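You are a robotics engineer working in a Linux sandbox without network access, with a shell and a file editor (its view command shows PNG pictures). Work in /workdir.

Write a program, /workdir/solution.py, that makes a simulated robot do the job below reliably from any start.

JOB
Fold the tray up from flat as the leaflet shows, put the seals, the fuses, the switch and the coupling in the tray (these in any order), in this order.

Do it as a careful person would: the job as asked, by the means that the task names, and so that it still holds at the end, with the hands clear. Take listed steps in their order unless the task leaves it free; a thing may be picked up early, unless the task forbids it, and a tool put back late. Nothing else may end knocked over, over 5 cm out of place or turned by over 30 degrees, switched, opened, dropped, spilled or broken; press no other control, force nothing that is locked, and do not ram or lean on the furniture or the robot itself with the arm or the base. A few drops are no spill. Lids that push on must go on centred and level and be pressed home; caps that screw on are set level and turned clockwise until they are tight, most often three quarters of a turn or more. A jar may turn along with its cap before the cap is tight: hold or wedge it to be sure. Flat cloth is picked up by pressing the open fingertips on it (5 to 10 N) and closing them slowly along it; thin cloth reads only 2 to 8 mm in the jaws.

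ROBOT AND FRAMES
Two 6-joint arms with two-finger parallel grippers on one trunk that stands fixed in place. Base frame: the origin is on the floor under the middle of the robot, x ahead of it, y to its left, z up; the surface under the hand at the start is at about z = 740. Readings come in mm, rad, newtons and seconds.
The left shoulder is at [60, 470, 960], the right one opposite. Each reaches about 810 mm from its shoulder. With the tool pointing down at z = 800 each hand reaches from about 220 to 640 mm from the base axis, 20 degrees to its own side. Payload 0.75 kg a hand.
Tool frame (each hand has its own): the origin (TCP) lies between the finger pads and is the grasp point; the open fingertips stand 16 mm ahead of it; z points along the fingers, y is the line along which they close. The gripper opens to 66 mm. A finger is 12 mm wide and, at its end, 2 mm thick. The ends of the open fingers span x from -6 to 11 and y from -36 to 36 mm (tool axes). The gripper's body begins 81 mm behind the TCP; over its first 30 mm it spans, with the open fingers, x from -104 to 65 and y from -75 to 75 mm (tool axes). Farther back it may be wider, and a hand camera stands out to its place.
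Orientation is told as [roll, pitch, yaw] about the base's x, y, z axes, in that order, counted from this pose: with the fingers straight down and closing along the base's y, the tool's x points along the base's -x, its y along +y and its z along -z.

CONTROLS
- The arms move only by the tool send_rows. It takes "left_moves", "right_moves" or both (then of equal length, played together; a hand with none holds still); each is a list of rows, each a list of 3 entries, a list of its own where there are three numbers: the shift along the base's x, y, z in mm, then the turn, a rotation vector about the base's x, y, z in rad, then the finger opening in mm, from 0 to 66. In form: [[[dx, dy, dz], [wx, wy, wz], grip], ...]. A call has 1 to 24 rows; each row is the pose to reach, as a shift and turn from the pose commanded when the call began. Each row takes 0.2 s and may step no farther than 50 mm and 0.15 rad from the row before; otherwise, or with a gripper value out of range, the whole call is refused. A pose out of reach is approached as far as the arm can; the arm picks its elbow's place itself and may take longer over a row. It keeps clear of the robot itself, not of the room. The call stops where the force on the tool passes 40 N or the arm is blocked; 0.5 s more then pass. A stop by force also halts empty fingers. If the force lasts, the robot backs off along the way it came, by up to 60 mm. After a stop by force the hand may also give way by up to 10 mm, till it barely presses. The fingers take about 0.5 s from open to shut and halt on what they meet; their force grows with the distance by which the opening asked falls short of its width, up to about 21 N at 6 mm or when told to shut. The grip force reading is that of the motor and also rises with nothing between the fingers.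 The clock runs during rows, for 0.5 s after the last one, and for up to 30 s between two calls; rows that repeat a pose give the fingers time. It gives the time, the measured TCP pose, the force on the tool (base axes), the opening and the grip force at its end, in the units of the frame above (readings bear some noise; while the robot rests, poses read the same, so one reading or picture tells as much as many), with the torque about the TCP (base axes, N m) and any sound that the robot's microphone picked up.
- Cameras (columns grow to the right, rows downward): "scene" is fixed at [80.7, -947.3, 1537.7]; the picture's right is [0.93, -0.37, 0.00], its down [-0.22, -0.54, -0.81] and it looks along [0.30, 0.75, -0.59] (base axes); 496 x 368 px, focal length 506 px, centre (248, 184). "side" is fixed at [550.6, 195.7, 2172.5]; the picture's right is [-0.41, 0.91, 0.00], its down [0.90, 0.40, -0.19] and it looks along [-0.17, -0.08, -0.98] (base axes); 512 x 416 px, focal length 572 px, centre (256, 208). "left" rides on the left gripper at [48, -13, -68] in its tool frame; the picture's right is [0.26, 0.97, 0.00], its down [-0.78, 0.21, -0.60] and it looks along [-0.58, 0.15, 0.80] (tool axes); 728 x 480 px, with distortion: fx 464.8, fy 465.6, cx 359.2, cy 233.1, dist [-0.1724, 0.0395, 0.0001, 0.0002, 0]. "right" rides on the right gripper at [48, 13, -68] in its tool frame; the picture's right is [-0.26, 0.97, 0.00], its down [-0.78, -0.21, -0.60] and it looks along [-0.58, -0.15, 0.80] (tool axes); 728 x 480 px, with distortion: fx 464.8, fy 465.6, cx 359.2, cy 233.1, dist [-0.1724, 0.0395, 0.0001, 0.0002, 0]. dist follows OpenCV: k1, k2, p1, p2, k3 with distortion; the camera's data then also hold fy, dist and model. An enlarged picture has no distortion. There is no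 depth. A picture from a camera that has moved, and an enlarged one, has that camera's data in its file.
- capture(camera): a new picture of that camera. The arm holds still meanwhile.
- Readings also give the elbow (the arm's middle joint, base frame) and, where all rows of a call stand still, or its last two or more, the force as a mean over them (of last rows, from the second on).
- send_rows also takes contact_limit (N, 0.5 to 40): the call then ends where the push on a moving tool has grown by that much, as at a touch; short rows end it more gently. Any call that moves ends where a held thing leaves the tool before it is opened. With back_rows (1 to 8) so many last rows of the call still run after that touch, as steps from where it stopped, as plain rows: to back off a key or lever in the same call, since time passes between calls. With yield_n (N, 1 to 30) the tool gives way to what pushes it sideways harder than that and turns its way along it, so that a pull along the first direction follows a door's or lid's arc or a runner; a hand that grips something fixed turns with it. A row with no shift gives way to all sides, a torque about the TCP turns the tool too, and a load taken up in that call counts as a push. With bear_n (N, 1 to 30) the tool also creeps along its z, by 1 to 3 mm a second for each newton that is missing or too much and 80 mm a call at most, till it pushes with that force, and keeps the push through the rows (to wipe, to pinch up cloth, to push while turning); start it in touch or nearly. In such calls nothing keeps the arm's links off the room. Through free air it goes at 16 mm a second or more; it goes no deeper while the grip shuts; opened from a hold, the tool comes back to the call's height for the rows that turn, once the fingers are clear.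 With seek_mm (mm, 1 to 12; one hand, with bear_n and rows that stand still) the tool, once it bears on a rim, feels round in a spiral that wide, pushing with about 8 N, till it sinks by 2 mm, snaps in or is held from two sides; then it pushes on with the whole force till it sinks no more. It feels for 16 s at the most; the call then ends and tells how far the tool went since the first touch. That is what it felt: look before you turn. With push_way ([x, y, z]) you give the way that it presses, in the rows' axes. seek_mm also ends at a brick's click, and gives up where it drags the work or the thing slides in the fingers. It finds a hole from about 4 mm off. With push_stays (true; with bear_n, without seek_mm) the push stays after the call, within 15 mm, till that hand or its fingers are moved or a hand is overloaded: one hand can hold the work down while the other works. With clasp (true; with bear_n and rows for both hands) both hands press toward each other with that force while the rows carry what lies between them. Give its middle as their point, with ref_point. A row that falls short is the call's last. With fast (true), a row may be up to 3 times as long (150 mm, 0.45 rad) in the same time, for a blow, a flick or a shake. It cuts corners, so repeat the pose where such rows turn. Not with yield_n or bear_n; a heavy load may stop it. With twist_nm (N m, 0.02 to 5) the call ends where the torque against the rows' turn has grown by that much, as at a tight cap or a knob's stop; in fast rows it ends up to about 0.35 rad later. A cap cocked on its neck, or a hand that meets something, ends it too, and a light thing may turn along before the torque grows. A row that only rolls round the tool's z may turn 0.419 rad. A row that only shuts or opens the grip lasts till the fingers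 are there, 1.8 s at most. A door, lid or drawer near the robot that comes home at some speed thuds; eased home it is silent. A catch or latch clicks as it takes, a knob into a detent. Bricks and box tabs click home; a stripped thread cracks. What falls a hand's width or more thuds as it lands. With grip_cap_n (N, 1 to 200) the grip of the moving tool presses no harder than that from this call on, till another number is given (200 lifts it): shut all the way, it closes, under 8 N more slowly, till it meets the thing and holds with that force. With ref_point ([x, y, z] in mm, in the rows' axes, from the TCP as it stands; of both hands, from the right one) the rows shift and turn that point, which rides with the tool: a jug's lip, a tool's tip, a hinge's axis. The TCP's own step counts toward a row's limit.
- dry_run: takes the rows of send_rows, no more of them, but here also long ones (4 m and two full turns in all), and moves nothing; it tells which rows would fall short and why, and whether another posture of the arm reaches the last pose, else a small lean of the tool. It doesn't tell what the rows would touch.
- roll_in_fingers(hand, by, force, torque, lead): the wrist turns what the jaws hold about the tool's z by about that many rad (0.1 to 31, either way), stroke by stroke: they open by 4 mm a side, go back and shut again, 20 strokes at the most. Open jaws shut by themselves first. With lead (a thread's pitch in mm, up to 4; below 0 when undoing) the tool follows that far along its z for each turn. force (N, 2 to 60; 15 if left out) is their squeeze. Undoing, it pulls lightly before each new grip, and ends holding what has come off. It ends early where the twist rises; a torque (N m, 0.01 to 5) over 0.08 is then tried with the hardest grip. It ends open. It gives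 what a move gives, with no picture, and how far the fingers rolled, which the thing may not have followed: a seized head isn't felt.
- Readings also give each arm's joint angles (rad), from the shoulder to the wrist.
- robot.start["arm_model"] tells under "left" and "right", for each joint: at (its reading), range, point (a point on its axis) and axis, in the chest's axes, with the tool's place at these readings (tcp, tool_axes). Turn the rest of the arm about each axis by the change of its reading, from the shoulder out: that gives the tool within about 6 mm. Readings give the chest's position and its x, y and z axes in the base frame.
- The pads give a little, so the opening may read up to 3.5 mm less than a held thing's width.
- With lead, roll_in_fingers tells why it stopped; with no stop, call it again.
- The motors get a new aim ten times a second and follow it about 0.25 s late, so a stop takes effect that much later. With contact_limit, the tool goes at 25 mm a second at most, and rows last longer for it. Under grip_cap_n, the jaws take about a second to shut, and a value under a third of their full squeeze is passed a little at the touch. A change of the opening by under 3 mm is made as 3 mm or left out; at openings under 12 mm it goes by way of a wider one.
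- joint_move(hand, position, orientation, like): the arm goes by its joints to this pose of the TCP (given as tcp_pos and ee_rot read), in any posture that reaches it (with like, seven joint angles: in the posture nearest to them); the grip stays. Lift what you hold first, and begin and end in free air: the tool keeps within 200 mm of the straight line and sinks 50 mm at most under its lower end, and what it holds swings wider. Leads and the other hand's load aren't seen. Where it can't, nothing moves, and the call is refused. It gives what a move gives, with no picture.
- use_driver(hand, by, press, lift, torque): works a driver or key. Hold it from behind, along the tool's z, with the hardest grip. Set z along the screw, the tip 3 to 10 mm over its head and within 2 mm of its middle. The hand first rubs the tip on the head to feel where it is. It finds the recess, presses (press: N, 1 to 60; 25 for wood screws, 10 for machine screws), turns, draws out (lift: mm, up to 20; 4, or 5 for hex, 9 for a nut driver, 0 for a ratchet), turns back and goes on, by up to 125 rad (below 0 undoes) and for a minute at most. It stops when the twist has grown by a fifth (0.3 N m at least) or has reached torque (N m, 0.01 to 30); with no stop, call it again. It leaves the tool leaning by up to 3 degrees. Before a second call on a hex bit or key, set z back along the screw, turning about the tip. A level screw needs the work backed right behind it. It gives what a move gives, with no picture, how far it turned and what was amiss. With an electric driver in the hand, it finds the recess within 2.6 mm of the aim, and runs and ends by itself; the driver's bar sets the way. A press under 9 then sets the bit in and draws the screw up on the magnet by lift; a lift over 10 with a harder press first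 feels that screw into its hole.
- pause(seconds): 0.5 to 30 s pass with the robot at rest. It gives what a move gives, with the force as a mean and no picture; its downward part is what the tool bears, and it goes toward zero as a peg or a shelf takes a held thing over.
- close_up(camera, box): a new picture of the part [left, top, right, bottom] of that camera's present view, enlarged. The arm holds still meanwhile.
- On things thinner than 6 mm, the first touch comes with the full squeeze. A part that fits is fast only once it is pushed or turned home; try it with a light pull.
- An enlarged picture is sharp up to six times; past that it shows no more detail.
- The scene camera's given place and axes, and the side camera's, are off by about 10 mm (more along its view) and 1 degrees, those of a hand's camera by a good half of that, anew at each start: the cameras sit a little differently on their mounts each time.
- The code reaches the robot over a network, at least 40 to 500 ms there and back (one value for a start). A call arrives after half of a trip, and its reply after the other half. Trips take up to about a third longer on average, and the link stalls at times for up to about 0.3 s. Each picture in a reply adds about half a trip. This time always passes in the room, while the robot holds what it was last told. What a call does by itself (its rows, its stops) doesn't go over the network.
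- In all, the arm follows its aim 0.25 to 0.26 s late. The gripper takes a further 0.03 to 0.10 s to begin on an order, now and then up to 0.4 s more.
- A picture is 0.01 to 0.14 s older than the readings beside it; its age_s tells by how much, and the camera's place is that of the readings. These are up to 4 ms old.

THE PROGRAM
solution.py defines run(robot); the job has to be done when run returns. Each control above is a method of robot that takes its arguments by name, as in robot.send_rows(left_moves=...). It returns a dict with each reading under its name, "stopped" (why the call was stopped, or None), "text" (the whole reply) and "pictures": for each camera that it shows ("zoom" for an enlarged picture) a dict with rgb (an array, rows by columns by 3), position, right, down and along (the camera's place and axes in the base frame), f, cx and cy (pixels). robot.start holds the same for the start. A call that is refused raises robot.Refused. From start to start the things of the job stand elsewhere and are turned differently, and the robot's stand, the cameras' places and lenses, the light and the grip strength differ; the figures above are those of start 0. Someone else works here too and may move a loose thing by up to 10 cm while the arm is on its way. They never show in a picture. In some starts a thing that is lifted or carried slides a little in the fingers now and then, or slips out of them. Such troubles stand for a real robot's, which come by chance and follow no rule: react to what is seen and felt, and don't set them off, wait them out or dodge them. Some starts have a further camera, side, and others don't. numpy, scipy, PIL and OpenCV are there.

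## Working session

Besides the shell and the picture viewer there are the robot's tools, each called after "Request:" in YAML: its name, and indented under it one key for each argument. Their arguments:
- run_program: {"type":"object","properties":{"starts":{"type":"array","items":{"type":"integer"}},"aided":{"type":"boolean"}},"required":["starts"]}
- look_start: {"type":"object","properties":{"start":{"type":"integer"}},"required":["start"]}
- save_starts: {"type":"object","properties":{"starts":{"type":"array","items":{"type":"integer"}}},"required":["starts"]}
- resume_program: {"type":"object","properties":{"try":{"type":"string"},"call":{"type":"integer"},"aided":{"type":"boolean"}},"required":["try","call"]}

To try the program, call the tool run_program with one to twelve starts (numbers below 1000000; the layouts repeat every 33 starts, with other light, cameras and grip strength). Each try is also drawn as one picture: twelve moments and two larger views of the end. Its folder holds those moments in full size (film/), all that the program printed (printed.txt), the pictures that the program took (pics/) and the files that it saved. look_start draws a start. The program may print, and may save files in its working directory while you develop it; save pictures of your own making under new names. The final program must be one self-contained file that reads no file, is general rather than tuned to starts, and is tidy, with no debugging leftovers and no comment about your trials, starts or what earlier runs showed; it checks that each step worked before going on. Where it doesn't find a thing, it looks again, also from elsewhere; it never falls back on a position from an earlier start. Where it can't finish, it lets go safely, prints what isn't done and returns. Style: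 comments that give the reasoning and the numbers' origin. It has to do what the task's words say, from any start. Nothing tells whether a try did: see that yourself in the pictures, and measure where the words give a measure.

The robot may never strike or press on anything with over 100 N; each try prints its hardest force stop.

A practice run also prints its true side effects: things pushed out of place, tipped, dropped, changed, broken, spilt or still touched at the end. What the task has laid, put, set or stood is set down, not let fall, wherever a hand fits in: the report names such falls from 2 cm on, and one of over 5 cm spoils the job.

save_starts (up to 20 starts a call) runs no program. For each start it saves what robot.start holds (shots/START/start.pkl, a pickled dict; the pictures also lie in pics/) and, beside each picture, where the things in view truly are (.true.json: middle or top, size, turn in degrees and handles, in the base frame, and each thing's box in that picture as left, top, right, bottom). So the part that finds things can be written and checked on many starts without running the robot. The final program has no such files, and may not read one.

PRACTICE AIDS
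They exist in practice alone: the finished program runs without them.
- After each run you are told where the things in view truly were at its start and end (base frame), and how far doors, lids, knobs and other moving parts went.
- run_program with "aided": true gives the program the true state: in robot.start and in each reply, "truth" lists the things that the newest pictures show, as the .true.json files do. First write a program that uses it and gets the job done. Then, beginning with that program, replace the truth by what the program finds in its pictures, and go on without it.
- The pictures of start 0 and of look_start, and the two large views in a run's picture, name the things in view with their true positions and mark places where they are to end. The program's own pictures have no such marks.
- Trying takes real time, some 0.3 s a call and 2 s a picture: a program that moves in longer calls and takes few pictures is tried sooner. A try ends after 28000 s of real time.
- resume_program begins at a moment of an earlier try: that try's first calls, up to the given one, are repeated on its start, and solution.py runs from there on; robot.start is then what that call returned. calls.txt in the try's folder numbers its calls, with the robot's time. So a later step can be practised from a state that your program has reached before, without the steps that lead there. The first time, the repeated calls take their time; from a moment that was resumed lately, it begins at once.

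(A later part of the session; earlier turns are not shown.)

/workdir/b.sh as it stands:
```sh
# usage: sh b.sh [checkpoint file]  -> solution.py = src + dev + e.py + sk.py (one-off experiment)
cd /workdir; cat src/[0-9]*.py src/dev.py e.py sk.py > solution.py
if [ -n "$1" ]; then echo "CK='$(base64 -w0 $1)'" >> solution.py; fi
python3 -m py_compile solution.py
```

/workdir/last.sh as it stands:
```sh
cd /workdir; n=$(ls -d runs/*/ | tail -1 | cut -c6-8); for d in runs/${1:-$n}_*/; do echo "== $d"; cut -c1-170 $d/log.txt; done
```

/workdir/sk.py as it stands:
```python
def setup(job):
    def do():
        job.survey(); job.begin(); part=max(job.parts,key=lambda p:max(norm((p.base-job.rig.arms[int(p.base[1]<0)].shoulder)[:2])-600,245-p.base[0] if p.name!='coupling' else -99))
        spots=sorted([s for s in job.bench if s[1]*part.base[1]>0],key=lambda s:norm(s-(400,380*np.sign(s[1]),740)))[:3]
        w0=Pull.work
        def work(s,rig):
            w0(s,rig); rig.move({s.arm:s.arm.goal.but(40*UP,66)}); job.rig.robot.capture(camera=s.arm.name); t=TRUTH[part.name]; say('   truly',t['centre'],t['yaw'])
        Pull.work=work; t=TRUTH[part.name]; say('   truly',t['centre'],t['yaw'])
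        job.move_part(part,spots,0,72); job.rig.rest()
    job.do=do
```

```bash
cd /workdir && cat src/70_parts.py src/80_job.py src/90_run.py
```

```text
# ---------------------------------------------------------------- moving the parts

# Places in the tray (which is 130 by 200 mm inside), each part lying across it. They leave 15 mm for a finger
# between two parts, and 30 mm at the ends, where the finger has grown thick by the height of the wall.
PLACES = {"seals": (3, 45), "switch": (2, -7), "fuses": (25, -54), "coupling": (-29, -54)}


class Carry(Stroke):
    """The jaws take a part across its width, and set it down with its middle at `spot`, turned by `spin`."""

    SQUEEZE = 9.0  # N: ten times a part's weight, and light enough for a carton
    touches = False

    def __init__(self, arm, part, yaw, lean, play, spot, spin, height, card):
        self.arm, self.part, self.spot, self.spin = arm, part, spot, spin
        pads = max(part.height - 11, 11) * UP
        R = rot_z(yaw) @ rot_y(lean) @ FINGERS_DOWN
        self.pick = Pose(part.base + pads, R, part.width + play, (4, 0, -4))
        self.place = Pose(spot + pads, rot_z(spin) @ R, part.width + 6, self.pick.at)
        self.way = []
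        for t in np.linspace(0, 1, 6):
            point = self.pick.point + t * (self.place.point - self.pick.point)
            self.way.append(Pose((*point[:2], TABLE + height + pads[2]), rot_z(t * spin) @ R, part.width, self.pick.at))
        self.keys = [aimed_at(part.base + part.height / 2 * UP, R, 125), self.pick] + self.way + [self.place]
        self.card = [card] * len(self.keys)
        self.cost = 25 * abs(lean) + abs(spin) + (20 - play) / 3

    def holds(self):
        return self.part.width - 5 < self.arm.gap < self.part.width + 3

    def work(self, rig):
        arm, part = self.arm, self.part
        rig.move({arm: [self.way[0].but(gap=self.pick.gap), self.pick.but(24 * UP)]})
        rig.settle(arm, 1.0)
        rig.move({arm: self.pick.but(8 * UP)}, 6)
        if arm.where(self.pick.at)[2] < arm.goal.point[2] + 3.5:   # else a finger has come down on something
            rig.move({arm: self.pick}, 4)
            rig.move({arm: [self.pick.but(gap=0)] * 7}, grip_cap_n=self.SQUEEZE)
        if not self.holds():
            rig.move({arm: [arm.goal.but(gap=self.pick.gap)] * 3 + [self.way[0].but(gap=self.pick.gap)]}, 15)
            return
        try:
            rig.move({arm: [pose.but(gap=0) for pose in [self.pick.but(10 * UP)] + self.way]}, 16)
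            rig.move({arm: self.place.but(34 * UP, 0)}, 12)
            rig.settle(arm, 1.0, axes=(0, 1))
            rig.move({arm: [self.place.but(6 * UP, 0), self.place.but(gap=0), self.place.but(gap=0, push=-3 * UP)]}, 5)
        except Failed:
            part.fallen = True
            if self.holds():   # not to be let fall
                rig.shift(arm, (self.pick.point[2] - 5 - arm.where(self.pick.at)[2]) * UP, 0, contact_limit=12)
            raise
        held = self.holds()
        part.fallen |= not held
        rig.move({arm: [self.place] * 3 + [self.place.but(30 * UP)]}, 8)
        rig.move({arm: self.way[-1].but(25 * UP, self.place.gap)})
        if held:
            part.base, part.yaw = self.spot, part.yaw + self.spin


def places(part, tray, others):
    """Spots in the tray for a part: its own first, then others, as far as no other part is in the way."""
    own, play = vec(*PLACES[part.name]), HALF_WIDTH - 10 - part.LENGTH / 2
    spare = sorted(itertools.product((0, play, -play), range(-66, 67, 12)), key=lambda spot: norm(spot - own))
    spots = [tray.at(*spot, CARD) for spot in (own, *spare)]
    return [spot for spot in spots if all(other.distance(part.put(spot, tray.yaw).footprint()).min() > 4 for other in others)]


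def carries(arm, part, spot, goal, height, card):
    """Ways to bring a part to a spot so that it lies at the yaw `goal`, either way round, its underside `height` over the bench on the way."""
    options = []
    for yaw in part.grip_yaws():
        least = wrap(goal - yaw, np.pi)
        options += [Carry(arm, part, yaw, lean, play, spot, spin, height, card) for spin in (least, least - np.sign(least) * np.pi)
                    for lean in (0, 0.25, -0.25, 0.5, -0.5) for play in (20, 8)]
    return options


class Pull(Stroke):
    """Where no grip reaches a part, the shut fingertips, which can lean any way, press on its top and draw it along the bench."""

    PRESS = 7.0  # N: twice what the joints' friction leaves uncertain
    touches = False

    def __init__(self, arm, part, spot, lean, roll, card):
        self.arm, self.part, self.spot = arm, part, spot
        out = part.base - arm.shoulder
        R = looking(np.arctan2(out[1], out[0]), lean, roll)
        self.start, self.end = (Pose(base + part.height * UP, R, 0, (lowest_corner(R), 0, 0)) for base in (part.base, spot))
        self.keys = [aimed_at(self.start.point, R, 125), self.start.but(50 * UP),
                     *(pose.but(push=-self.PRESS * UP) for pose in (self.start, self.end)), self.end.but(80 * UP)]
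        self.card, self.cost = [card] * len(self.keys), 15 * abs(lean) + abs(roll)

    def work(self, rig):
        arm = self.arm
        rig.move({arm: [self.keys[1], self.start.but(10 * UP)]})
        rig.settle(arm, 1.5)
        rig.move({arm: [self.start, self.keys[2]]}, 3)
        rig.move({arm: self.keys[3]}, 6)
        rig.move({arm: [self.end, self.end.but(8 * UP)]}, 3)
        rig.move({arm: self.keys[4]})
        self.part.base = self.spot


def pulls(arm, part, spot, card):
    return [Pull(arm, part, spot, lean, roll, card) for lean in (-0.4, -0.2, 0, 0.25, 0.5, 0.7, 0.9) for roll in (0, np.pi / 2, -np.pi / 2, np.pi)]


def plan_move(rig, tray, part, spots, yaw, height):
    """A stroke that carries a part to the first of these spots that a hand can serve, or else pulls it to where one can."""
    def choose(options, *arguments):
        _, strokes = max((rig.choose(options(arm, *arguments, rig.room.card)) for arm in rig.arms), key=lambda choice: choice[0])
        return strokes and strokes[0]
    for spot in spots[:12]:
        if carry := choose(carries, part, spot, yaw, height):
            return carry
    things = np.vstack([tray.on(name, RIMS[name]) for name in SHAPES] + [other.footprint() for other in rig.room.parts])
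    for length, angle in itertools.product((45, 80, 120, 160) if spots else (), np.arange(12) * np.pi / 6):
        way = [part.put(part.base + t * length * rot_z(angle)[:, 0], part.yaw) for t in (0.25, 0.5, 0.75, 1)]
        spot = way[-1].base
        # Not toward the bench's edges, and a quarter farther than it has to go.
        if (spot[0] >= min(part.base[0], 400) and abs(spot[1]) <= max(abs(part.base[1]), 420)
                and min(step.distance(things).min() for step in way) > 8
                and all(choose(carries, step, spots[0], yaw, height) for step in way[2:]) and (pull := choose(pulls, part, spot))):
            return pull
    raise Failed(f"neither hand gets at the {part.name}")
# ---------------------------------------------------------------- the job

class Job:
    def __init__(self, robot):
        self.rig = Rig(robot)
        self.tray = None    # as last seen
        self.place = None   # where it is to be folded
        self.bench = None   # spots where a part can be set aside
        self.parts = [Switch("switch"), Seals("seals"), Fuses("fuses"), Coupling("coupling")]
        self.packed = []
        self.clicked = dict.fromkeys(SIGNS, 0)   # for each end: 1 once it has clicked, and 1/4 for each silent try
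        self.folded = False

    # ---- finding things

    def overview(self, again=False):
        rig, views = self.rig, []
        for poses in zip(*(survey_poses(arm, again) for arm in rig.arms)):
            rig.glide(dict(zip(rig.arms, poses)))
            views += [rig.look(arm) for arm in rig.arms]
        rig.glide({arm: survey_poses(arm)[0] for arm in rig.arms})
        rig.glide({arm: rest_pose(arm) for arm in rig.arms})
        return views

    def calibrate_on(self, blank):
        """Returns whether all pictures agree. The left hand has a second turn, which shows if the blank was moved meanwhile."""
        rig, sightings = self.rig, []
        poses = {arm: iter(calibration_poses(arm, blank)) for arm in rig.arms}
        for arm, wanted in ((rig.left, 3), (rig.right, 8), (rig.left, 10)):
            while len(sightings) < wanted and (pose := next(poses[arm], None)):
                if rig.clearance(arm, pose) > 25:
                    rig.glide({arm: pose})
                    sighting = Sighting(rig.look(arm), blank)
                    sightings += [sighting] if sighting.miss < 0.45 else []
            rig.glide({arm: rest_pose(arm)})
        if min(sum(s.view.arm is arm for s in sightings) for arm in rig.arms) < 3:
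            return False
        self.tray, miss = calibrate(rig.arms, sightings, blank)
        for arm in rig.arms:
            rig.resync(arm, arm.aim, 66)
        return miss < 5

    def survey(self):
        """Find the blank, calibrate both arms on it, and then place the leaflet and the parts."""
        rig = self.rig
        for arm in rig.arms:
            rig.jump(arm, survey_poses(arm)[0])
        for attempt in range(4):
            views = self.overview(attempt % 2)
            blank = slide_to_fit(views, Frame(400, 0, 0), 220, range(-88, 89, 4))
            rig.room.leaflet = find_leaflet(views)
            if card_share(views, blank) > 0.65 and self.calibrate_on(blank):
                break
            for arm in rig.arms:
                arm.errors = np.zeros(18)
                rig.resync(arm, arm.aim, 66)
        else:
            raise Failed("the cameras don't find the blank")
        views = [View(view.data, view.arm, view.q) for view in views]
        rig.room.leaflet, self.bench = find_leaflet(views), bare_bench(views)
        if not all([part.find(views, self.tray, 4) for part in self.parts]):
            views = self.overview(again=True)
            for part in self.parts:
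                if part.base is None:
                    part.find(views, self.tray, 6)
        # Both arms have most room 370 to 400 mm ahead, and the bench is sure to reach as near as the blank now lies.
        x = np.clip(self.tray.origin[0], 370, 400)
        self.place = max((Frame(x + dx, 0, 0) for dx in (0, 12, -12, 24)),
                         key=lambda place: sum(step.score for step in forecast(rig, self.tray, place)))

    def watch(self):
        """A picture of the tray from each of its ends."""
        rig = self.rig
        rig.rest()
        rig.glide({arm: max(watching_poses(arm, self.tray), key=lambda pose: min(rig.clearance(arm, pose), 25)) for arm in rig.arms})
        views = [rig.look(arm) for arm in rig.arms]
        rig.glide({arm: rest_pose(arm) for arm in rig.arms})
        return views

    def observe(self, *expected):
        """See where the tray is, how it is folded, and whether a part near it has moved."""
        guesses = [*expected, self.tray]
        self.tray = guesses[0]
        for attempt in range(4):
            views, aimed = self.watch(), self.tray
            self.tray, share = track(views, guesses)
            if share < (0.45 if self.folded else 0.8):   # parts in the tray hide up to 4/10 of its card
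                self.tray = slide_to_fit(self.overview(attempt % 2), guesses[0], 260, range(-60, 61, 4))
            elif norm(self.tray.origin - aimed.origin) < 60:
                break
            guesses = [Frame(*self.tray.numbers, guess.folds) for guess in guesses]
        else:
            raise Failed("the tray isn't in sight")
        # Whether the tabs are home hardly shows, but it is heard.
        for end in SIGNS:
            if self.tray.shut(end):
                self.tray = self.tray.folded(end_folds(end, HOME if self.clicked[end] > 0.9 else CAUGHT))
            else:
                self.clicked[end] = 0
        for part in self.parts:
            part.find(views, self.tray, 1.5)
        self.note_room()
        return views

    def note_room(self, but=None):
        room = self.rig.room
        room.parts = [part for part in self.parts if part.base is not None and part is not but]
        room.card = np.vstack([self.tray.card_points(), np.zeros(3)])

    def search(self, part):
        self.rig.rest()
        if not any(part.find(self.overview(again), self.tray, 6) for again in (False, True)):
            raise Failed(f"no picture shows the {part.name}")
        return True

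    # ---- moving parts

    def move_part(self, part, spots, yaw, height):
        """Bring a part to one of these spots, after a look at it from just above."""
        rig, seen = self.rig, False
        for _ in range(10):
            self.note_room(but=part)
            stroke, was = plan_move(rig, self.tray, part, spots, yaw, height), part.base
            arm = stroke.arm
            rig.rest([rig.other(arm)])
            if norm(arm.goal.tip - stroke.keys[0].tip) > 15 or not np.allclose(arm.goal.R, stroke.keys[0].R, atol=0.15):
                rig.travel(arm, stroke.keys[0])
            if seen:
                stroke.work(rig)
                if isinstance(stroke, Carry):
                    return
                seen = False
            elif part.find([rig.look(arm)], self.tray, 3.5):
                seen = norm(part.base - was) < 15
            else:
                self.search(part)

    def clear_way(self):
        """Set aside one part that lies where the tray or a hand is going to pass. Returns whether there was one."""
        rig, tray = self.rig, self.tray
        rig.room.parts = []
        steps = [step for step in forecast(rig, tray, self.place) if step.strokes]
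        if not steps:
            return False
        blank = np.vstack([rim * scale for rim in RIMS.values() for scale in (1, 0.5)])
        card = np.vstack([tray.moved(*t * (steps[-1].after.numbers - tray.numbers)).at(blank) for t in np.linspace(0, 1, 6)])
        hands = [stroke.balls for step in steps for stroke in step.strokes]
        middles = np.vstack([card] + [balls[0] for balls in hands])
        radii = np.concatenate([np.full(len(card), 12.0)] + [balls[1] for balls in hands])
        known = [part for part in self.parts if part.base is not None]
        for part in sorted(known, key=lambda part: -abs(part.base[1])):
            if (part.distance(middles) - radii).min() < 6:
                spots = [spot for spot in self.bench if spot[1] * part.base[1] > 0
                         and (norm(middles - spot - 15 * UP, axis=1) - radii).min() > part.LENGTH / 2 + 45
                         and all(other.distance(spot) > part.LENGTH / 2 + 40 for other in known if other is not part)]
                self.move_part(part, sorted(spots, key=lambda spot: norm(spot - part.base))[:24:3], 0, 45)
                rig.rest()
                return True
        return False

    def attempt(self, what, work):
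        """Do some work; if it is cut short, get the hands clear. Returns what the work returns, else None."""
        try:
            return work()
        except Failed as trouble:
            print(f"While trying to {what}: {trouble}")
            self.rig.withdraw()

    # ---- the two halves of the job

    def fold_further(self):
        """Make room for the next step, do it, and see what came of it."""
        rig, before = self.rig, self.tray
        for _ in range(8):
            if self.attempt("make room", self.clear_way) is False:
                break
        self.note_room()
        step = plan_fold(rig, before, self.place)
        if step is None:
            self.folded = True
            return
        if not step.strokes or rig.doubt > 5:
            raise Failed(f"found no way to {step.name}")
        clicks = rig.clicks
        self.attempt(step.name, lambda: step.do(rig))
        rig.room.card = np.vstack([rig.room.card, step.after.card_points()])
        if step.work is RollEnd.work:
            self.clicked[step.strokes[0].arm.side] += 1 if rig.clicks > clicks else 1 / 4
        self.observe(step.after)
        rig.doubt = 0 if self.tray.distance(step.after) < self.tray.distance(before) else rig.doubt + 1

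    def pack(self, part):
        """Put a part in the tray, and see that it and the others lie in there."""
        def work():
            if part.base is None:
                self.search(part)
            self.move_part(part, places(part, self.tray, self.packed), self.tray.yaw, 72)
        self.attempt(f"pack the {part.name}", work)
        # The walls hide some of a part, so that its outline fits less well than on the bench.
        if part.find(self.observe(), self.tray, 6) or self.attempt(f"find the {part.name}", lambda: self.search(part)):
            self.packed.append(part)
        self.packed = [other for other in self.packed if inside(self.tray, other.base)]
        self.rig.doubt = 0 if part in self.packed else self.rig.doubt + 1

    def do(self):
        self.survey()
        for _ in range(45):   # fourteen steps if all goes well
            if not self.folded:
                self.fold_further()
        if not self.folded:
            raise Failed("the folds don't hold")
        for _ in range(6):
            for part in self.parts:
                if part not in self.packed:
                    self.pack(part)

    def undone(self):
        return ["fold the tray"] * (not self.folded) + [f"put the {part.name} in the tray" for part in self.parts if part not in self.packed]


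def run(robot):
    job = Job(robot)
    try:
        job.do()
    except Failed as trouble:
        print("Can't go on:", trouble)
        with contextlib.suppress(Failed):
            job.rig.withdraw()
    print("Not done: " + "; ".join(job.undone()) if job.undone() else "The tray is folded, and the four parts lie in it.")
```

Request:
run_program:
  starts: [2,3,14,24]
  aided: true

```text
start 2: the program ran to its end; ended at 190 s after 84 calls; force stops 0; side effects: none; picture: runs/064_start2/film.png
truly, at the start (base frame, mm): tray middle [399.0, 35.0, 741.0], turned 50.0 degrees; seals middle [372.0, 425.0, 751.0], turned 167.0 degrees; tray inside top [396.0, 37.0, 743.0], turned 50.0 degrees; fuses middle [481.0, -227.0, 750.0], turned 60.0 degrees; switch middle [497.0, 349.0, 752.0], turned 36.0 degrees; coupling middle [664.0, -106.0, 755.0], turned 163.0 degrees; tray left outer wall middle [312.0, -69.0, 741.0], turned to 0.0 degrees (shut 90.0, open 0.0); tray left wall top middle [293.0, -92.0, 741.0], turned to 0.0 degrees (shut 90.0, open 0.0); tray left front ear middle [383.0, -127.0, 741.0], turned to 0.0 degrees (shut 90.0, open 0.0); tray left inner wall middle [275.0, -115.0, 741.0], turned to 0.0 degrees (shut 90.0, open 0.0); tray left back ear middle [242.0, -10.0, 741.0], turned to 0.0 degrees (shut 90.0, open 0.0); tray front wall middle [470.0, -25.0, 741.0], turned to 0.0 degrees (shut 90.0, open 0.0); tray back wall middle [327.0, 94.0, 741.0], turned to 0.0 degrees (shut 90.0, open 0.0); tray right outer wall middle [485.0, 139.0, 741.0], turned to 0.0 degrees (shut 90.0, open 0.0); tray right back ear middle [414.0, 197.0, 741.0], turned to 0.0 degrees (shut 90.0, open 0.0); tray right front ear middle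 [555.0, 80.0, 741.0], turned to 0.0 degrees (shut 90.0, open 0.0)
truly, at the end (base frame, mm): tray middle [399.0, 35.0, 741.0], turned 50.0 degrees; seals middle [372.0, 425.0, 751.0], turned 167.0 degrees; tray inside top [396.0, 37.0, 743.0], turned 50.0 degrees; fuses middle [481.0, -227.0, 750.0], turned 60.0 degrees; switch middle [497.0, 349.0, 752.0], turned 36.0 degrees; coupling middle [408.0, -375.0, 755.0], turned -56.0 degrees; tray right back ear middle [414.0, 197.0, 741.0], turned to 0.0 degrees (shut 90.0, open 0.0); tray left front ear middle [383.0, -127.0, 741.0], turned to 0.0 degrees (shut 90.0, open 0.0); tray left inner wall middle [275.0, -115.0, 741.0], turned to 0.0 degrees (shut 90.0, open 0.0); tray back wall middle [327.0, 94.0, 741.0], turned to 0.0 degrees (shut 90.0, open 0.0); tray left wall top middle [293.0, -92.0, 741.0], turned to 0.0 degrees (shut 90.0, open 0.0); tray right wall top middle [504.0, 162.0, 741.0], turned to 0.0 degrees (shut 90.0, open 0.0); tray right inner wall middle [523.0, 184.0, 741.0], turned to 0.0 degrees (shut 90.0, open 0.0); tray right outer wall middle [485.0, 139.0, 741.0], turned to 0.0 degrees (shut 90.0, open 0.0); tray left outer wall middle [312.0, -69.0, 741.0], turned to 0.0 degrees (shut 90.0, open 0.0); tray left back ear middle [242.0, -10.0, 741.0], turned to 0.0 degrees (shut 90.0, open 0.0)
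truly, parts that move: tray left outer wall turns from 90 (shut) to 0 (open) degrees: 0 at the start, 0 to 0 on the way, 0 at the end; tray left wall top turns from 90 (shut) to 0 (open) degrees: 0 at the start, 0 to 0 on the way, 0 at the end; tray left front ear turns from 90 (shut) to 0 (open) degrees: 0 at the start, 0 to 0 on the way, 0 at the end; tray left inner wall turns from 90 (shut) to 0 (open) degrees: 0 at the start, 0 to 0 on the way, 0 at the end; tray left back ear turns from 90 (shut) to 0 (open) degrees: 0 at the start, 0 to 0 on the way, 0 at the end; tray front wall turns from 90 (shut) to 0 (open) degrees: 0 at the start, 0 to 0 on the way, 0 at the end; tray back wall turns from 90 (shut) to 0 (open) degrees: 0 at the start, 0 to 0 on the way, 0 at the end; tray right outer wall turns from 90 (shut) to 0 (open) degrees: 0 at the start, 0 to 0 on the way, 0 at the end

start 3: the program ran to its end; ended at 132 s after 68 calls; force stops 0; side effects: none; picture: runs/064_start3/film.png
truly, at the start (base frame, mm): tray middle [451.0, -90.0, 741.0], turned -106.0 degrees; seals middle [513.0, 277.0, 751.0], turned 57.0 degrees; tray inside top [455.0, -91.0, 743.0], turned -106.0 degrees; fuses middle [546.0, -434.0, 750.0], turned -100.0 degrees; switch middle [628.0, 232.0, 752.0], turned 50.0 degrees; coupling middle [542.0, -265.0, 755.0], turned 1.0 degrees; tray left front ear middle [401.0, 65.0, 741.0], turned to 0.0 degrees (shut 90.0, open 0.0); tray left wall top middle [497.0, 69.0, 741.0], turned to 0.0 degrees (shut 90.0, open 0.0); tray left outer wall middle [489.0, 40.0, 741.0], turned to 0.0 degrees (shut 90.0, open 0.0); tray front wall middle [362.0, -63.0, 741.0], turned to 0.0 degrees (shut 90.0, open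 0.0); tray left inner wall middle [506.0, 97.0, 741.0], turned to 0.0 degrees (shut 90.0, open 0.0); tray right front ear middle [325.0, -193.0, 741.0], turned to 0.0 degrees (shut 90.0, open 0.0); tray right wall top middle [404.0, -248.0, 741.0], turned to 0.0 degrees (shut 90.0, open 0.0); tray right inner wall middle [396.0, -276.0, 741.0], turned to 0.0 degrees (shut 90.0, open 0.0); tray right outer wall middle [413.0, -219.0, 741.0], turned to 0.0 degrees (shut 90.0, open 0.0); tray right back ear middle [501.0, -244.0, 741.0], turned to 0.0 degrees (shut 90.0, open 0.0)
truly, at the end (base frame, mm): tray middle [451.0, -90.0, 741.0], turned -106.0 degrees; seals middle [513.0, 277.0, 751.0], turned 57.0 degrees; tray inside top [455.0, -91.0, 743.0], turned -106.0 degrees; fuses middle [546.0, -434.0, 750.0], turned -100.0 degrees; switch middle [413.0, 378.0, 752.0], turned 0.0 degrees; coupling middle [542.0, -265.0, 755.0], turned 1.0 degrees; tray right inner wall middle [396.0, -276.0, 741.0], turned to 0.0 degrees (shut 90.0, open 0.0); tray right wall top middle [404.0, -248.0, 741.0], turned to 0.0 degrees (shut 90.0, open 0.0); tray right front ear middle [325.0, -193.0, 741.0], turned to 0.0 degrees (shut 90.0, open 0.0); tray right outer wall middle [413.0, -219.0, 741.0], turned to 0.0 degrees (shut 90.0, open 0.0); tray right back ear middle [501.0, -244.0, 741.0], turned to 0.0 degrees (shut 90.0, open 0.0); tray front wall middle [362.0, -63.0, 741.0], turned to 0.0 degrees (shut 90.0, open 0.0); tray left front ear middle [401.0, 65.0, 741.0], turned to 0.0 degrees (shut 90.0, open 0.0); tray left inner wall middle [506.0, 97.0, 741.0], turned to 0.0 degrees (shut 90.0, open 0.0); tray back wall middle [540.0, -116.0, 741.0], turned to 0.0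 degrees (shut 90.0, open 0.0); tray left wall top middle [497.0, 69.0, 741.0], turned to 0.0 degrees (shut 90.0, open 0.0)
truly, parts that move: tray left front ear turns from 90 (shut) to 0 (open) degrees: 0 at the start, 0 to 0 on the way, 0 at the end; tray left wall top turns from 90 (shut) to 0 (open) degrees: 0 at the start, 0 to 0 on the way, 0 at the end; tray left outer wall turns from 90 (shut) to 0 (open) degrees: 0 at the start, 0 to 0 on the way, 0 at the end; tray front wall turns from 90 (shut) to 0 (open) degrees: 0 at the start, 0 to 0 on the way, 0 at the end; tray left inner wall turns from 90 (shut) to 0 (open) degrees: 0 at the start, 0 to 0 on the way, 0 at the end; tray right front ear turns from 90 (shut) to 0 (open) degrees: 0 at the start, 0 to 0 on the way, 0 at the end; tray right wall top turns from 90 (shut) to 0 (open) degrees: 0 at the start, 0 to 0 on the way, 0 at the end; tray right inner wall turns from 90 (shut) to 0 (open) degrees: 0 at the start, 0 to 0 on the way, 0 at the end

start 14: the program ran to its end; ended at 138 s after 70 calls; force stops 0; side effects: none; picture: runs/064_start14/film.png
truly, at the start (base frame, mm): tray middle [451.0, -55.0, 741.0], turned -81.0 degrees; seals middle [632.0, 309.0, 751.0], turned -65.0 degrees; tray inside top [455.0, -55.0, 743.0], turned -81.0 degrees; fuses middle [623.0, -269.0, 750.0], turned -17.0 degrees; switch middle [621.0, 100.0, 752.0], turned -117.0 degrees; coupling middle [452.0, -416.0, 755.0], turned -56.0 degrees; tray left front ear middle [339.0, 63.0, 741.0], turned to 0.0 degrees (shut 90.0, open 0.0); tray left wall top middle [425.0, 107.0, 741.0], turned to 0.0 degrees (shut 90.0, open 0.0); tray left outer wall middle [429.0, 78.0, 741.0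], turned to 0.0 degrees (shut 90.0, open 0.0); tray left inner wall middle [420.0, 136.0, 741.0], turned to 0.0 degrees (shut 90.0, open 0.0); tray front wall middle [359.0, -70.0, 741.0], turned to 0.0 degrees (shut 90.0, open 0.0); tray left back ear middle [520.0, 92.0, 741.0], turned to 0.0 degrees (shut 90.0, open 0.0); tray right front ear middle [382.0, -203.0, 741.0], turned to 0.0 degrees (shut 90.0, open 0.0); tray back wall middle [543.0, -41.0, 741.0], turned to 0.0 degrees (shut 90.0, open 0.0); tray right wall top middle [477.0, -218.0, 741.0], turned to 0.0 degrees (shut 90.0, open 0.0); tray right outer wall middle [472.0, -189.0, 741.0], turned to 0.0 degrees (shut 90.0, open 0.0)
truly, at the end (base frame, mm): tray middle [451.0, -55.0, 741.0], turned -81.0 degrees; seals middle [632.0, 309.0, 751.0], turned -65.0 degrees; tray inside top [455.0, -55.0, 743.0], turned -81.0 degrees; fuses middle [623.0, -269.0, 750.0], turned -17.0 degrees; switch middle [395.0, 374.0, 752.0], turned 179.0 degrees; coupling middle [452.0, -416.0, 755.0], turned -56.0 degrees; tray right front ear middle [382.0, -203.0, 741.0], turned to 0.0 degrees (shut 90.0, open 0.0); tray right inner wall middle [482.0, -247.0, 741.0], turned to 0.0 degrees (shut 90.0, open 0.0); tray right wall top middle [477.0, -218.0, 741.0], turned to 0.0 degrees (shut 90.0, open 0.0); tray left inner wall middle [420.0, 136.0, 741.0], turned to 0.0 degrees (shut 90.0, open 0.0); tray right outer wall middle [472.0, -189.0, 741.0], turned to 0.0 degrees (shut 90.0, open 0.0); tray left wall top middle [425.0, 107.0, 741.0], turned to 0.0 degrees (shut 90.0, open 0.0); tray left front ear middle [339.0, 63.0, 741.0], turned to 0.0 degrees (shut 90.0, open 0.0); tray front wall middle [359.0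, -70.0, 741.0], turned to 0.0 degrees (shut 90.0, open 0.0); tray left outer wall middle [429.0, 78.0, 741.0], turned to 0.0 degrees (shut 90.0, open 0.0); tray right back ear middle [563.0, -174.0, 741.0], turned to 0.0 degrees (shut 90.0, open 0.0)
truly, parts that move: tray left front ear turns from 90 (shut) to 0 (open) degrees: 0 at the start, 0 to 0 on the way, 0 at the end; tray left wall top turns from 90 (shut) to 0 (open) degrees: 0 at the start, 0 to 0 on the way, 0 at the end; tray left outer wall turns from 90 (shut) to 0 (open) degrees: 0 at the start, 0 to 0 on the way, 0 at the end; tray left inner wall turns from 90 (shut) to 0 (open) degrees: 0 at the start, 0 to 0 on the way, 0 at the end; tray front wall turns from 90 (shut) to 0 (open) degrees: 0 at the start, 0 to 0 on the way, 0 at the end; tray left back ear turns from 90 (shut) to 0 (open) degrees: 0 at the start, 0 to 0 on the way, 0 at the end; tray right front ear turns from 90 (shut) to 0 (open) degrees: 0 at the start, 0 to 0 on the way, 0 at the end; tray back wall turns from 90 (shut) to 0 (open) degrees: 0 at the start, 0 to 0 on the way, 0 at the end

start 24: the program ran to its end; ended at 174 s after 84 calls; force stops 0; side effects: none; picture: runs/064_start24/film.png
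truly, at the start (base frame, mm): tray middle [411.0, -25.0, 741.0], turned -108.0 degrees; seals middle [365.0, 331.0, 751.0], turned -52.0 degrees; tray inside top [415.0, -26.0, 743.0], turned -108.0 degrees; fuses middle [623.0, -128.0, 750.0], turned -28.0 degrees; switch middle [616.0, 248.0, 752.0], turned 161.0 degrees; coupling middle [429.0, -273.0, 755.0], turned 67.0 degrees; tray right front ear middle [283.0, -125.0, 741.0], turned to 0.0 degrees (shut 90.0, open 0.0); tray right outer wall middle [370.0, -154.0, 741.0], turned to 0.0 degrees (shut 90.0, open 0.0); tray right wall top middle [361.0, -182.0, 741.0], turned to 0.0 degrees (shut 90.0, open 0.0); tray right inner wall middle [352.0, -210.0, 741.0], turned to 0.0 degrees (shut 90.0, open 0.0); tray front wall middle [322.0, 3.0, 741.0], turned to 0.0 degrees (shut 90.0, open 0.0); tray right back ear middle [457.0, -181.0, 741.0], turned to 0.0 degrees (shut 90.0, open 0.0); tray back wall middle [500.0, -53.0, 741.0], turned to 0.0 degrees (shut 90.0, open 0.0); tray left front ear middle [364.0, 131.0, 741.0], turned to 0.0 degrees (shut 90.0, open 0.0); tray left outer wall middle [452.0, 103.0, 741.0], turned to 0.0 degrees (shut 90.0, open 0.0); tray left wall top middle [461.0, 132.0, 741.0], turned to 0.0 degrees (shut 90.0, open 0.0)
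truly, at the end (base frame, mm): tray middle [411.0, -25.0, 741.0], turned -108.0 degrees; seals middle [365.0, 331.0, 751.0], turned -52.0 degrees; tray inside top [415.0, -26.0, 743.0], turned -108.0 degrees; fuses middle [408.0, -376.0, 750.0], turned -180.0 degrees; switch middle [616.0, 248.0, 752.0], turned 161.0 degrees; coupling middle [429.0, -273.0, 755.0], turned 67.0 degrees; tray right inner wall middle [352.0, -210.0, 741.0], turned to 0.0 degrees (shut 90.0, open 0.0); tray right wall top middle [361.0, -182.0, 741.0], turned to 0.0 degrees (shut 90.0, open 0.0); tray right outer wall middle [370.0, -154.0, 741.0], turned to 0.0 degrees (shut 90.0, open 0.0); tray left front ear middle [364.0, 131.0, 741.0], turned to 0.0 degrees (shut 90.0, open 0.0); tray right back ear middle [457.0, -181.0, 741.0], turned to 0.0 degrees (shut 90.0, open 0.0); tray right front ear middle [283.0, -125.0, 741.0], turned to 0.0 degrees (shut 90.0, open 0.0); tray left inner wall middle [470.0, 160.0, 741.0], turned to 0.0 degrees (shut 90.0, open 0.0); tray left wall top middle [461.0, 132.0, 741.0], turned to 0.0 degrees (shut 90.0, open 0.0); tray left outer wall middle [452.0, 103.0, 741.0], turned to 0.0 degrees (shut 90.0, open 0.0); tray front wall middle [322.0, 3.0, 741.0], turned to 0.0 degrees (shut 90.0, open 0.0)
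truly, parts that move: tray right front ear turns from 90 (shut) to 0 (open) degrees: 0 at the start, 0 to 0 on the way, 0 at the end; tray right outer wall turns from 90 (shut) to 0 (open) degrees: 0 at the start, 0 to 0 on the way, 0 at the end; tray right wall top turns from 90 (shut) to 0 (open) degrees: 0 at the start, 0 to 0 on the way, 0 at the end; tray right inner wall turns from 90 (shut) to 0 (open) degrees: 0 at the start, 0 to 0 on the way, 0 at the end; tray front wall turns from 90 (shut) to 0 (open) degrees: 0 at the start, 0 to 0 on the way, 0 at the end; tray right back ear turns from 90 (shut) to 0 (open) degrees: 0 at the start, 0 to 0 on the way, 0 at the end; tray back wall turns from 90 (shut) to 0 (open) degrees: 0 at the start, 0 to 0 on the way, 0 at the end; tray left front ear turns from 90 (shut) to 0 (open) degrees: 0 at the start, 0 to 0 on the way, 0 at the end
```

```bash
cd /workdir; sh last.sh 064
```

```text
== runs/064_start14/
   overview 0
cal 10 worst 0.21 0.6 err 2.5
  gauge [0.5 4.  0. ]
blank 451.5 -51.0 9.8  leaflet [ 691. -150.] -3 spots 261 place 400
   truly [621.0, 100.0, 752.0] -117.0
   pull l [625. 120. 740.] to [565. 224. 740.] z [ 0.4 -0.3 -0.9]
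   truly [562.0, 200.0, 752.0] -117.0
39 move switch [626. 119. 740.] -> [405. 375. 740.]
undone ['fold the tray', 'put the switch in the tray', 'put the seals in the tray', 'put the fuses in the tray', 'put the coupling in the tray'] calls 70 t 138 real 194
== runs/064_start2/
   overview 0
cal 10 worst 0.22 1.0 err 2.5
  gauge [-2.7 -0.1  0. ]
blank 396.3 34.9 -39.5  leaflet [660. 150.] 12 spots 273 place 396
   truly [664.0, -106.0, 755.0] 163.0
   pull r [ 662. -105.  740.] to [ 617. -105.  740.] z [ 0.6  0.3 -0.8]
   truly [621.0, -107.0, 755.0] 168.0
   overview False
39 move coupling [ 661. -105.  740.] -> [ 405. -375.  740.]
undone ['fold the tray', 'put the switch in the tray', 'put the seals in the tray', 'put the fuses in the tray', 'put the coupling in the tray'] calls 84 t 189 real 252
== runs/064_start24/
   overview 0
cal 10 worst 0.20 1.6 err 2.3
  gauge [-1.5 -0.1 -0. ]
   overview True
blank 409.5 -25.1 -18.2  leaflet [694.  60.] 6 spots 311 place 388
   truly [623.0, -128.0, 750.0] -28.0
   pull r [ 622. -129.  740.] to [ 583. -152.  740.] z [ 0.4  0.2 -0.9]
   truly [585.0, -149.0, 750.0] -28.0
54 move fuses [ 623. -128.  740.] -> [ 405. -375.  740.]
undone ['fold the tray', 'put the switch in the tray', 'put the seals in the tray', 'put the fuses in the tray', 'put the coupling in the tray'] calls 84 t 174 real 230
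== runs/064_start3/
   overview 0
cal 10 worst 0.24 0.7 err 1.5
  gauge [-0.1 -1.5 -0. ]
blank 450.9 -91.5 -16.8  leaflet [ 660. -100.] 13 spots 346 place 400
   truly [628.0, 232.0, 752.0] 50.0
   pull l [623. 218. 740.] to [623. 263. 740.] z [ 0.2 -0.1 -1. ]
   truly [630.0, 273.0, 752.0] 50.0
40 move switch [622. 219. 740.] -> [405. 375. 740.]
undone ['fold the tray', 'put the switch in the tray', 'put the seals in the tray', 'put the fuses in the tray', 'put the coupling in the tray'] calls 68 t 132 real 186
```

```bash
cd /workdir && : > sk.py && sh b.sh && nproc && cat src/dev.py e.py
```

```text
2


import pickle,time,base64
np.set_printoptions(precision=1,suppress=True,linewidth=170)
LOG=open('log.txt','w')
def say(*a): print(*a,file=LOG,flush=True)
TRUTH={}
def truth_of(r):
    for t in r.get('truth',[]) or []: TRUTH[t['name']]=t
def true_tray():
    t=TRUTH; c=t['tray']['centre']; return Frame(c[0],c[1],wrap(rad(t['tray']['yaw']+90),np.pi))
def true_folds(tray,T=None):
    f={}; T=T or TRUTH
    for s,a in((1,'back'),(-1,'front')):
        f['wall',s]=T.get(f'tray {a} wall',{}).get('now',0)
        for e,b in((1,'left'),(-1,'right')):
            f['ear',s,e]=T.get(f'tray {b} {a} ear',{}).get('now',0)
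            for k,n in(('outer','outer wall'),('top','wall top'),('inner','inner wall')): f[k,e]=T.get(f'tray {b} {n}',{}).get('now',0)
    return tray.folded(f)
def short(name): return name[0][0]+''.join('+' if s>0 else '-' for s in name[1:])
def state(tray): return '%.1f %.1f %.1f '%(*tray.numbers[:2],deg(tray.yaw))+' '.join('%s=%.0f'%(short(n),deg(a)) for n,a in tray.folds.items() if abs(a)>.02)
class Counter:
    def __init__(s,r,n): s.r=r; s.n=n; s.t=0; s.start=r.start; s.Refused=r.Refused; truth_of(r.start)
    def __getattr__(s,k):
        f=getattr(s.r,k)
        def g(**kw):
            s.n+=1; r=f(**kw); truth_of(r); s.t=r.get("t",s.t)
            F=[norm(r.get(h+'_wrist_force',0)) for h in('left','right')]
            if max(F)>33: say('   force call',s.n,'%.0f %.0f'%tuple(F))
            if r.get('stopped'): say('   !! STOP call',s.n,k,r['stopped'])
            for l in r['text'].split('\n'):
                if "short" in l or "heard" in l or "out of reach" in l: say('   !! call',s.n,l[:200])
            return r
        return g
def pack(v): return dict(data={k:(cv2.imencode('.png',x)[1] if k=='rgb' else x) for k,x in v.data.items()},arm=v.arm.name,q=v.q,errors=v.arm.errors,white=v.arm.white)
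def unpack(d,arms=None):
    a=arms[d['arm']] if arms else Arm(d['arm']); a.q,a.errors,a.white=d['q'],d['errors'],d['white']
    return View({**d['data'],'rgb':cv2.imdecode(d['data']['rgb'],1)},a,a.q)
def keep(name,views,**more): pickle.dump(dict(views=[pack(v) for v in views],truth=dict(TRUTH),**more),open(name+'.vw','wb'))
def felt(arm):
    "force that the hand puts on things, from how far the joints lie behind their aims"
    q=arm.q; lo,hi=arm.slack(q); tau=(arm.aim-q-(lo+hi)/2)*STIFFNESS; w=1/((hi-lo)/2*STIFFNESS)
    pts=np.array([p+R@(arm.goal.at+TIP*UP) for p,R in map(arm.forward,q+np.vstack([np.zeros(6),1e-5*np.eye(6)]))]); J=(pts[1:]-pts[0])/1e-5
    return np.linalg.lstsq(J*w[:,None],tau*w,rcond=None)[0]
def tell(rig,arm,tray,tag=''):
    g=arm.goal; say('  ',tag,arm.name[0],'at',tray.local(arm.where(g.at)),'want',tray.local(g.point),'felt',tray.R.T@felt(arm),'gap',arm.gap)
def peek(rig,arm,box=(0,0,728,480)):
    r=rig.robot.close_up(camera=arm.name,box=list(box))
    return ' '.join('%s=%.1f'%(''.join(w[0] for w in v['name'].split()[1:]),v['now']) for v in sorted(r.get('truth',[]),key=lambda v:v['name']) if 'now' in v and abs(v['now'])>.3)+' @%s'%[v['centre'] for v in r.get('truth',[]) if v['name']=='tray']

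import builtins
def print(*a,**k): builtins.print(*a,**k) if k else say("PRINT",*a)
def fr(f): return (f.numbers,f.folds)
def unfr(t): return Frame(*t[0],t[1])
class Stop(Exception): pass
J=[]
def aided(): return 'tray' in TRUTH and J[0].gauge is not None
def gauged():
    t=true_tray(); a,b=J[0].gauge; R=rot_z(a[2]-b[2]); p=vec(*a[:2],0)+R@(t.origin*(1,1,0)-vec(*b[:2],0))
    return true_folds(Frame(p[0],p[1],t.yaw+a[2]-b[2]))
def diff(t,true):
    d=t.numbers-true.numbers
    return 'err %.1f %.1f %.1f '%(d[0],d[1],deg(d[2]))+' '.join('%s true %.0f'%(short(n),deg(true.folds[n])) for n in t.folds if abs(t.folds[n]-true.folds[n])>rad(7))
track0,calibrate0,do0,gh0,ch0=track,calibrate,Step.do,Grip.holds,Carry.holds
def track(views,guesses):
    t,share=track0(views,guesses); true=gauged() if aided() else None; b=guesses[-1]
    keep('look%d'%J[0].rig.robot.n,views,before=fr(b),after=fr(guesses[0]),true=true and fr(true),step='x',got=fr(t))
    say('    %.0f %.0f %.0f'%(*t.numbers[:2],deg(t.yaw)),' '.join('%s=%.0f'%(short(n),deg(a)) for n,a in t.folds.items() if abs(a-b.folds[n])>rad(4)),'| %.2f'%share,diff(t,true) if true and (norm(t.origin-true.origin)>2 or max(abs(t.folds[n]-true.folds[n]) for n in t.folds)>rad(7)) else ''); return t,share
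def calibrate(arms,sightings,tray):
    r=calibrate0(arms,sightings,tray); keep('cal%d'%J[0].rig.robot.n,[x.view for x in sightings]); say('cal',len(sightings),'worst %.2f %.1f'%(max(x.miss for x in sightings),r[1]),'err %.1f'%max(abs(a.errors/ERROR_SIZES).max() for a in arms))
    if 'tray' in TRUTH: J[0].gauge=r[0].numbers,true_tray().numbers; say('  gauge',r[0].numbers-true_tray().numbers)
    return r
def do(step,rig): say('%d'%rig.robot.n,step.name,step.strokes[0].arm.name[0],'%.0f'%step.score); do0(step,rig)
Step.do=do
def logged(f):
    def g(s):
        r=f(s)
        if not r: say('   no hold at call',J[0].rig.robot.n,'gap',s.arm.gap)
        return r
    return g
Grip.holds,Carry.holds=logged(gh0),logged(ch0)
ca0,ar0=came_along,EarGrip.arrive
def came_along(before,now,point):
    spots = BENCH_MAP[norm(BENCH_MAP - point, axis=-1) < 55]
    was = before.sample(before.votes(before.card), before.pixels(spots))
    say('    along %.2f stayed %.2f'%tuple(was @ now.sample(now.votes(now.card), view.pixels(spots))/(was@was) for view in (before, now))); return ca0(before,now,point)
def arrive(s,rig):
    z=s.pose.point[2]; ar0(s,rig); say('    touch %.1f, at %.1f'%(s.pose.point[2]-z,s.arm.where(s.pose.at)[2]-s.pose.point[2]))
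EarGrip.arrive=arrive
pw0=Pull.work
def pull(s,rig): say('   pull',s.arm.name[0],s.part.base.round(),'to',s.spot.round(),'z',s.start.R[:,2]); pw0(s,rig)
Pull.work=pull
class Dev(Job):
    UNTIL=None; gauge=None
    def survey(s):
        if 'CK' in globals(): return s.restore(pickle.loads(base64.b64decode(CK)))
        Job.survey(s); L=s.rig.room.leaflet
        say('blank',state(s.tray),'leaflet',L[0][:2],'%.0f'%deg(np.arctan2(L[1][0,0],-L[1][1,0])),'spots',len(s.bench),'place %.0f'%s.place.origin[0])
        for p in s.parts:
            if p.base is None or p.name in TRUTH and norm(p.base[:2]-TRUTH[p.name]['centre'][:2])>18+10*(p.name=='switch'): say('  BAD',p.name,p.base)
    def overview(s,again=False):
        v=Job.overview(s,again); keep('survey%d'%s.rig.robot.n,v); say('   overview',again); return v
    def fold_further(s): s.begin(); Job.fold_further(s)
    def pack(s,p): s.begin(); Job.pack(s,p)
    def begin(s):
        r=s.rig; n=r.robot.n
        if s.UNTIL is not None:
            s.UNTIL-=1
            if s.UNTIL<0: raise Stop
        d=dict(n=n,arms=[dict(errors=a.errors,white=a.white,aim=a.aim,goal_q=a.goal_q,lag=a.lag,goal=vars(a.goal)) for a in r.arms],tray=fr(s.tray),place=fr(s.place),bench=s.bench,leaflet=r.room.leaflet,
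               parts=[vars(p) for p in s.parts],packed=[p.name for p in s.packed],gauge=s.gauge,truth=dict(TRUTH),clicked=s.clicked)
        pickle.dump(d,open('ck%d.pk'%n,'wb'))
    def restore(s,d):
        r=s.rig; r.robot.n=d['n']
        for a,x in zip(r.arms,d['arms']):
            vars(a).update(x); a.goal=Pose((0,0,0),np.eye(3)); vars(a.goal).update(x['goal'])
        s.tray,s.place,s.bench,r.room.leaflet,s.gauge=unfr(d['tray']),unfr(d['place']),d['bench'],d['leaflet'],d['gauge']; TRUTH.update(d['truth'])
        s.clicked=d.get('clicked') or {e:int(s.tray.shut(e)) for e in SIGNS}
        for p,x in zip(s.parts,d['parts']): vars(p).update(x)
        s.packed=[p for p in s.parts if p.name in d['packed']]; s.note_room()
    def move_part(s,part,*a):
        n,b=s.rig.robot.n,part.base
        try: Job.move_part(s,part,*a)
        finally: say('%d move'%n,part.name,b.round(),'->',part.base.round())
run0=run
def run(robot):
    global Job0
    job=Dev(Counter(robot,0)); J.append(job); t0=time.time()
    if 'setup' in globals(): setup(job)
    try: job.do()
    except Failed as e: say('FAILED',e)
    except Stop: pass
    say('undone',job.undone(),'calls',job.rig.robot.n,'t %.0f real %.0f'%(job.rig.robot.t,time.time()-t0))
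```

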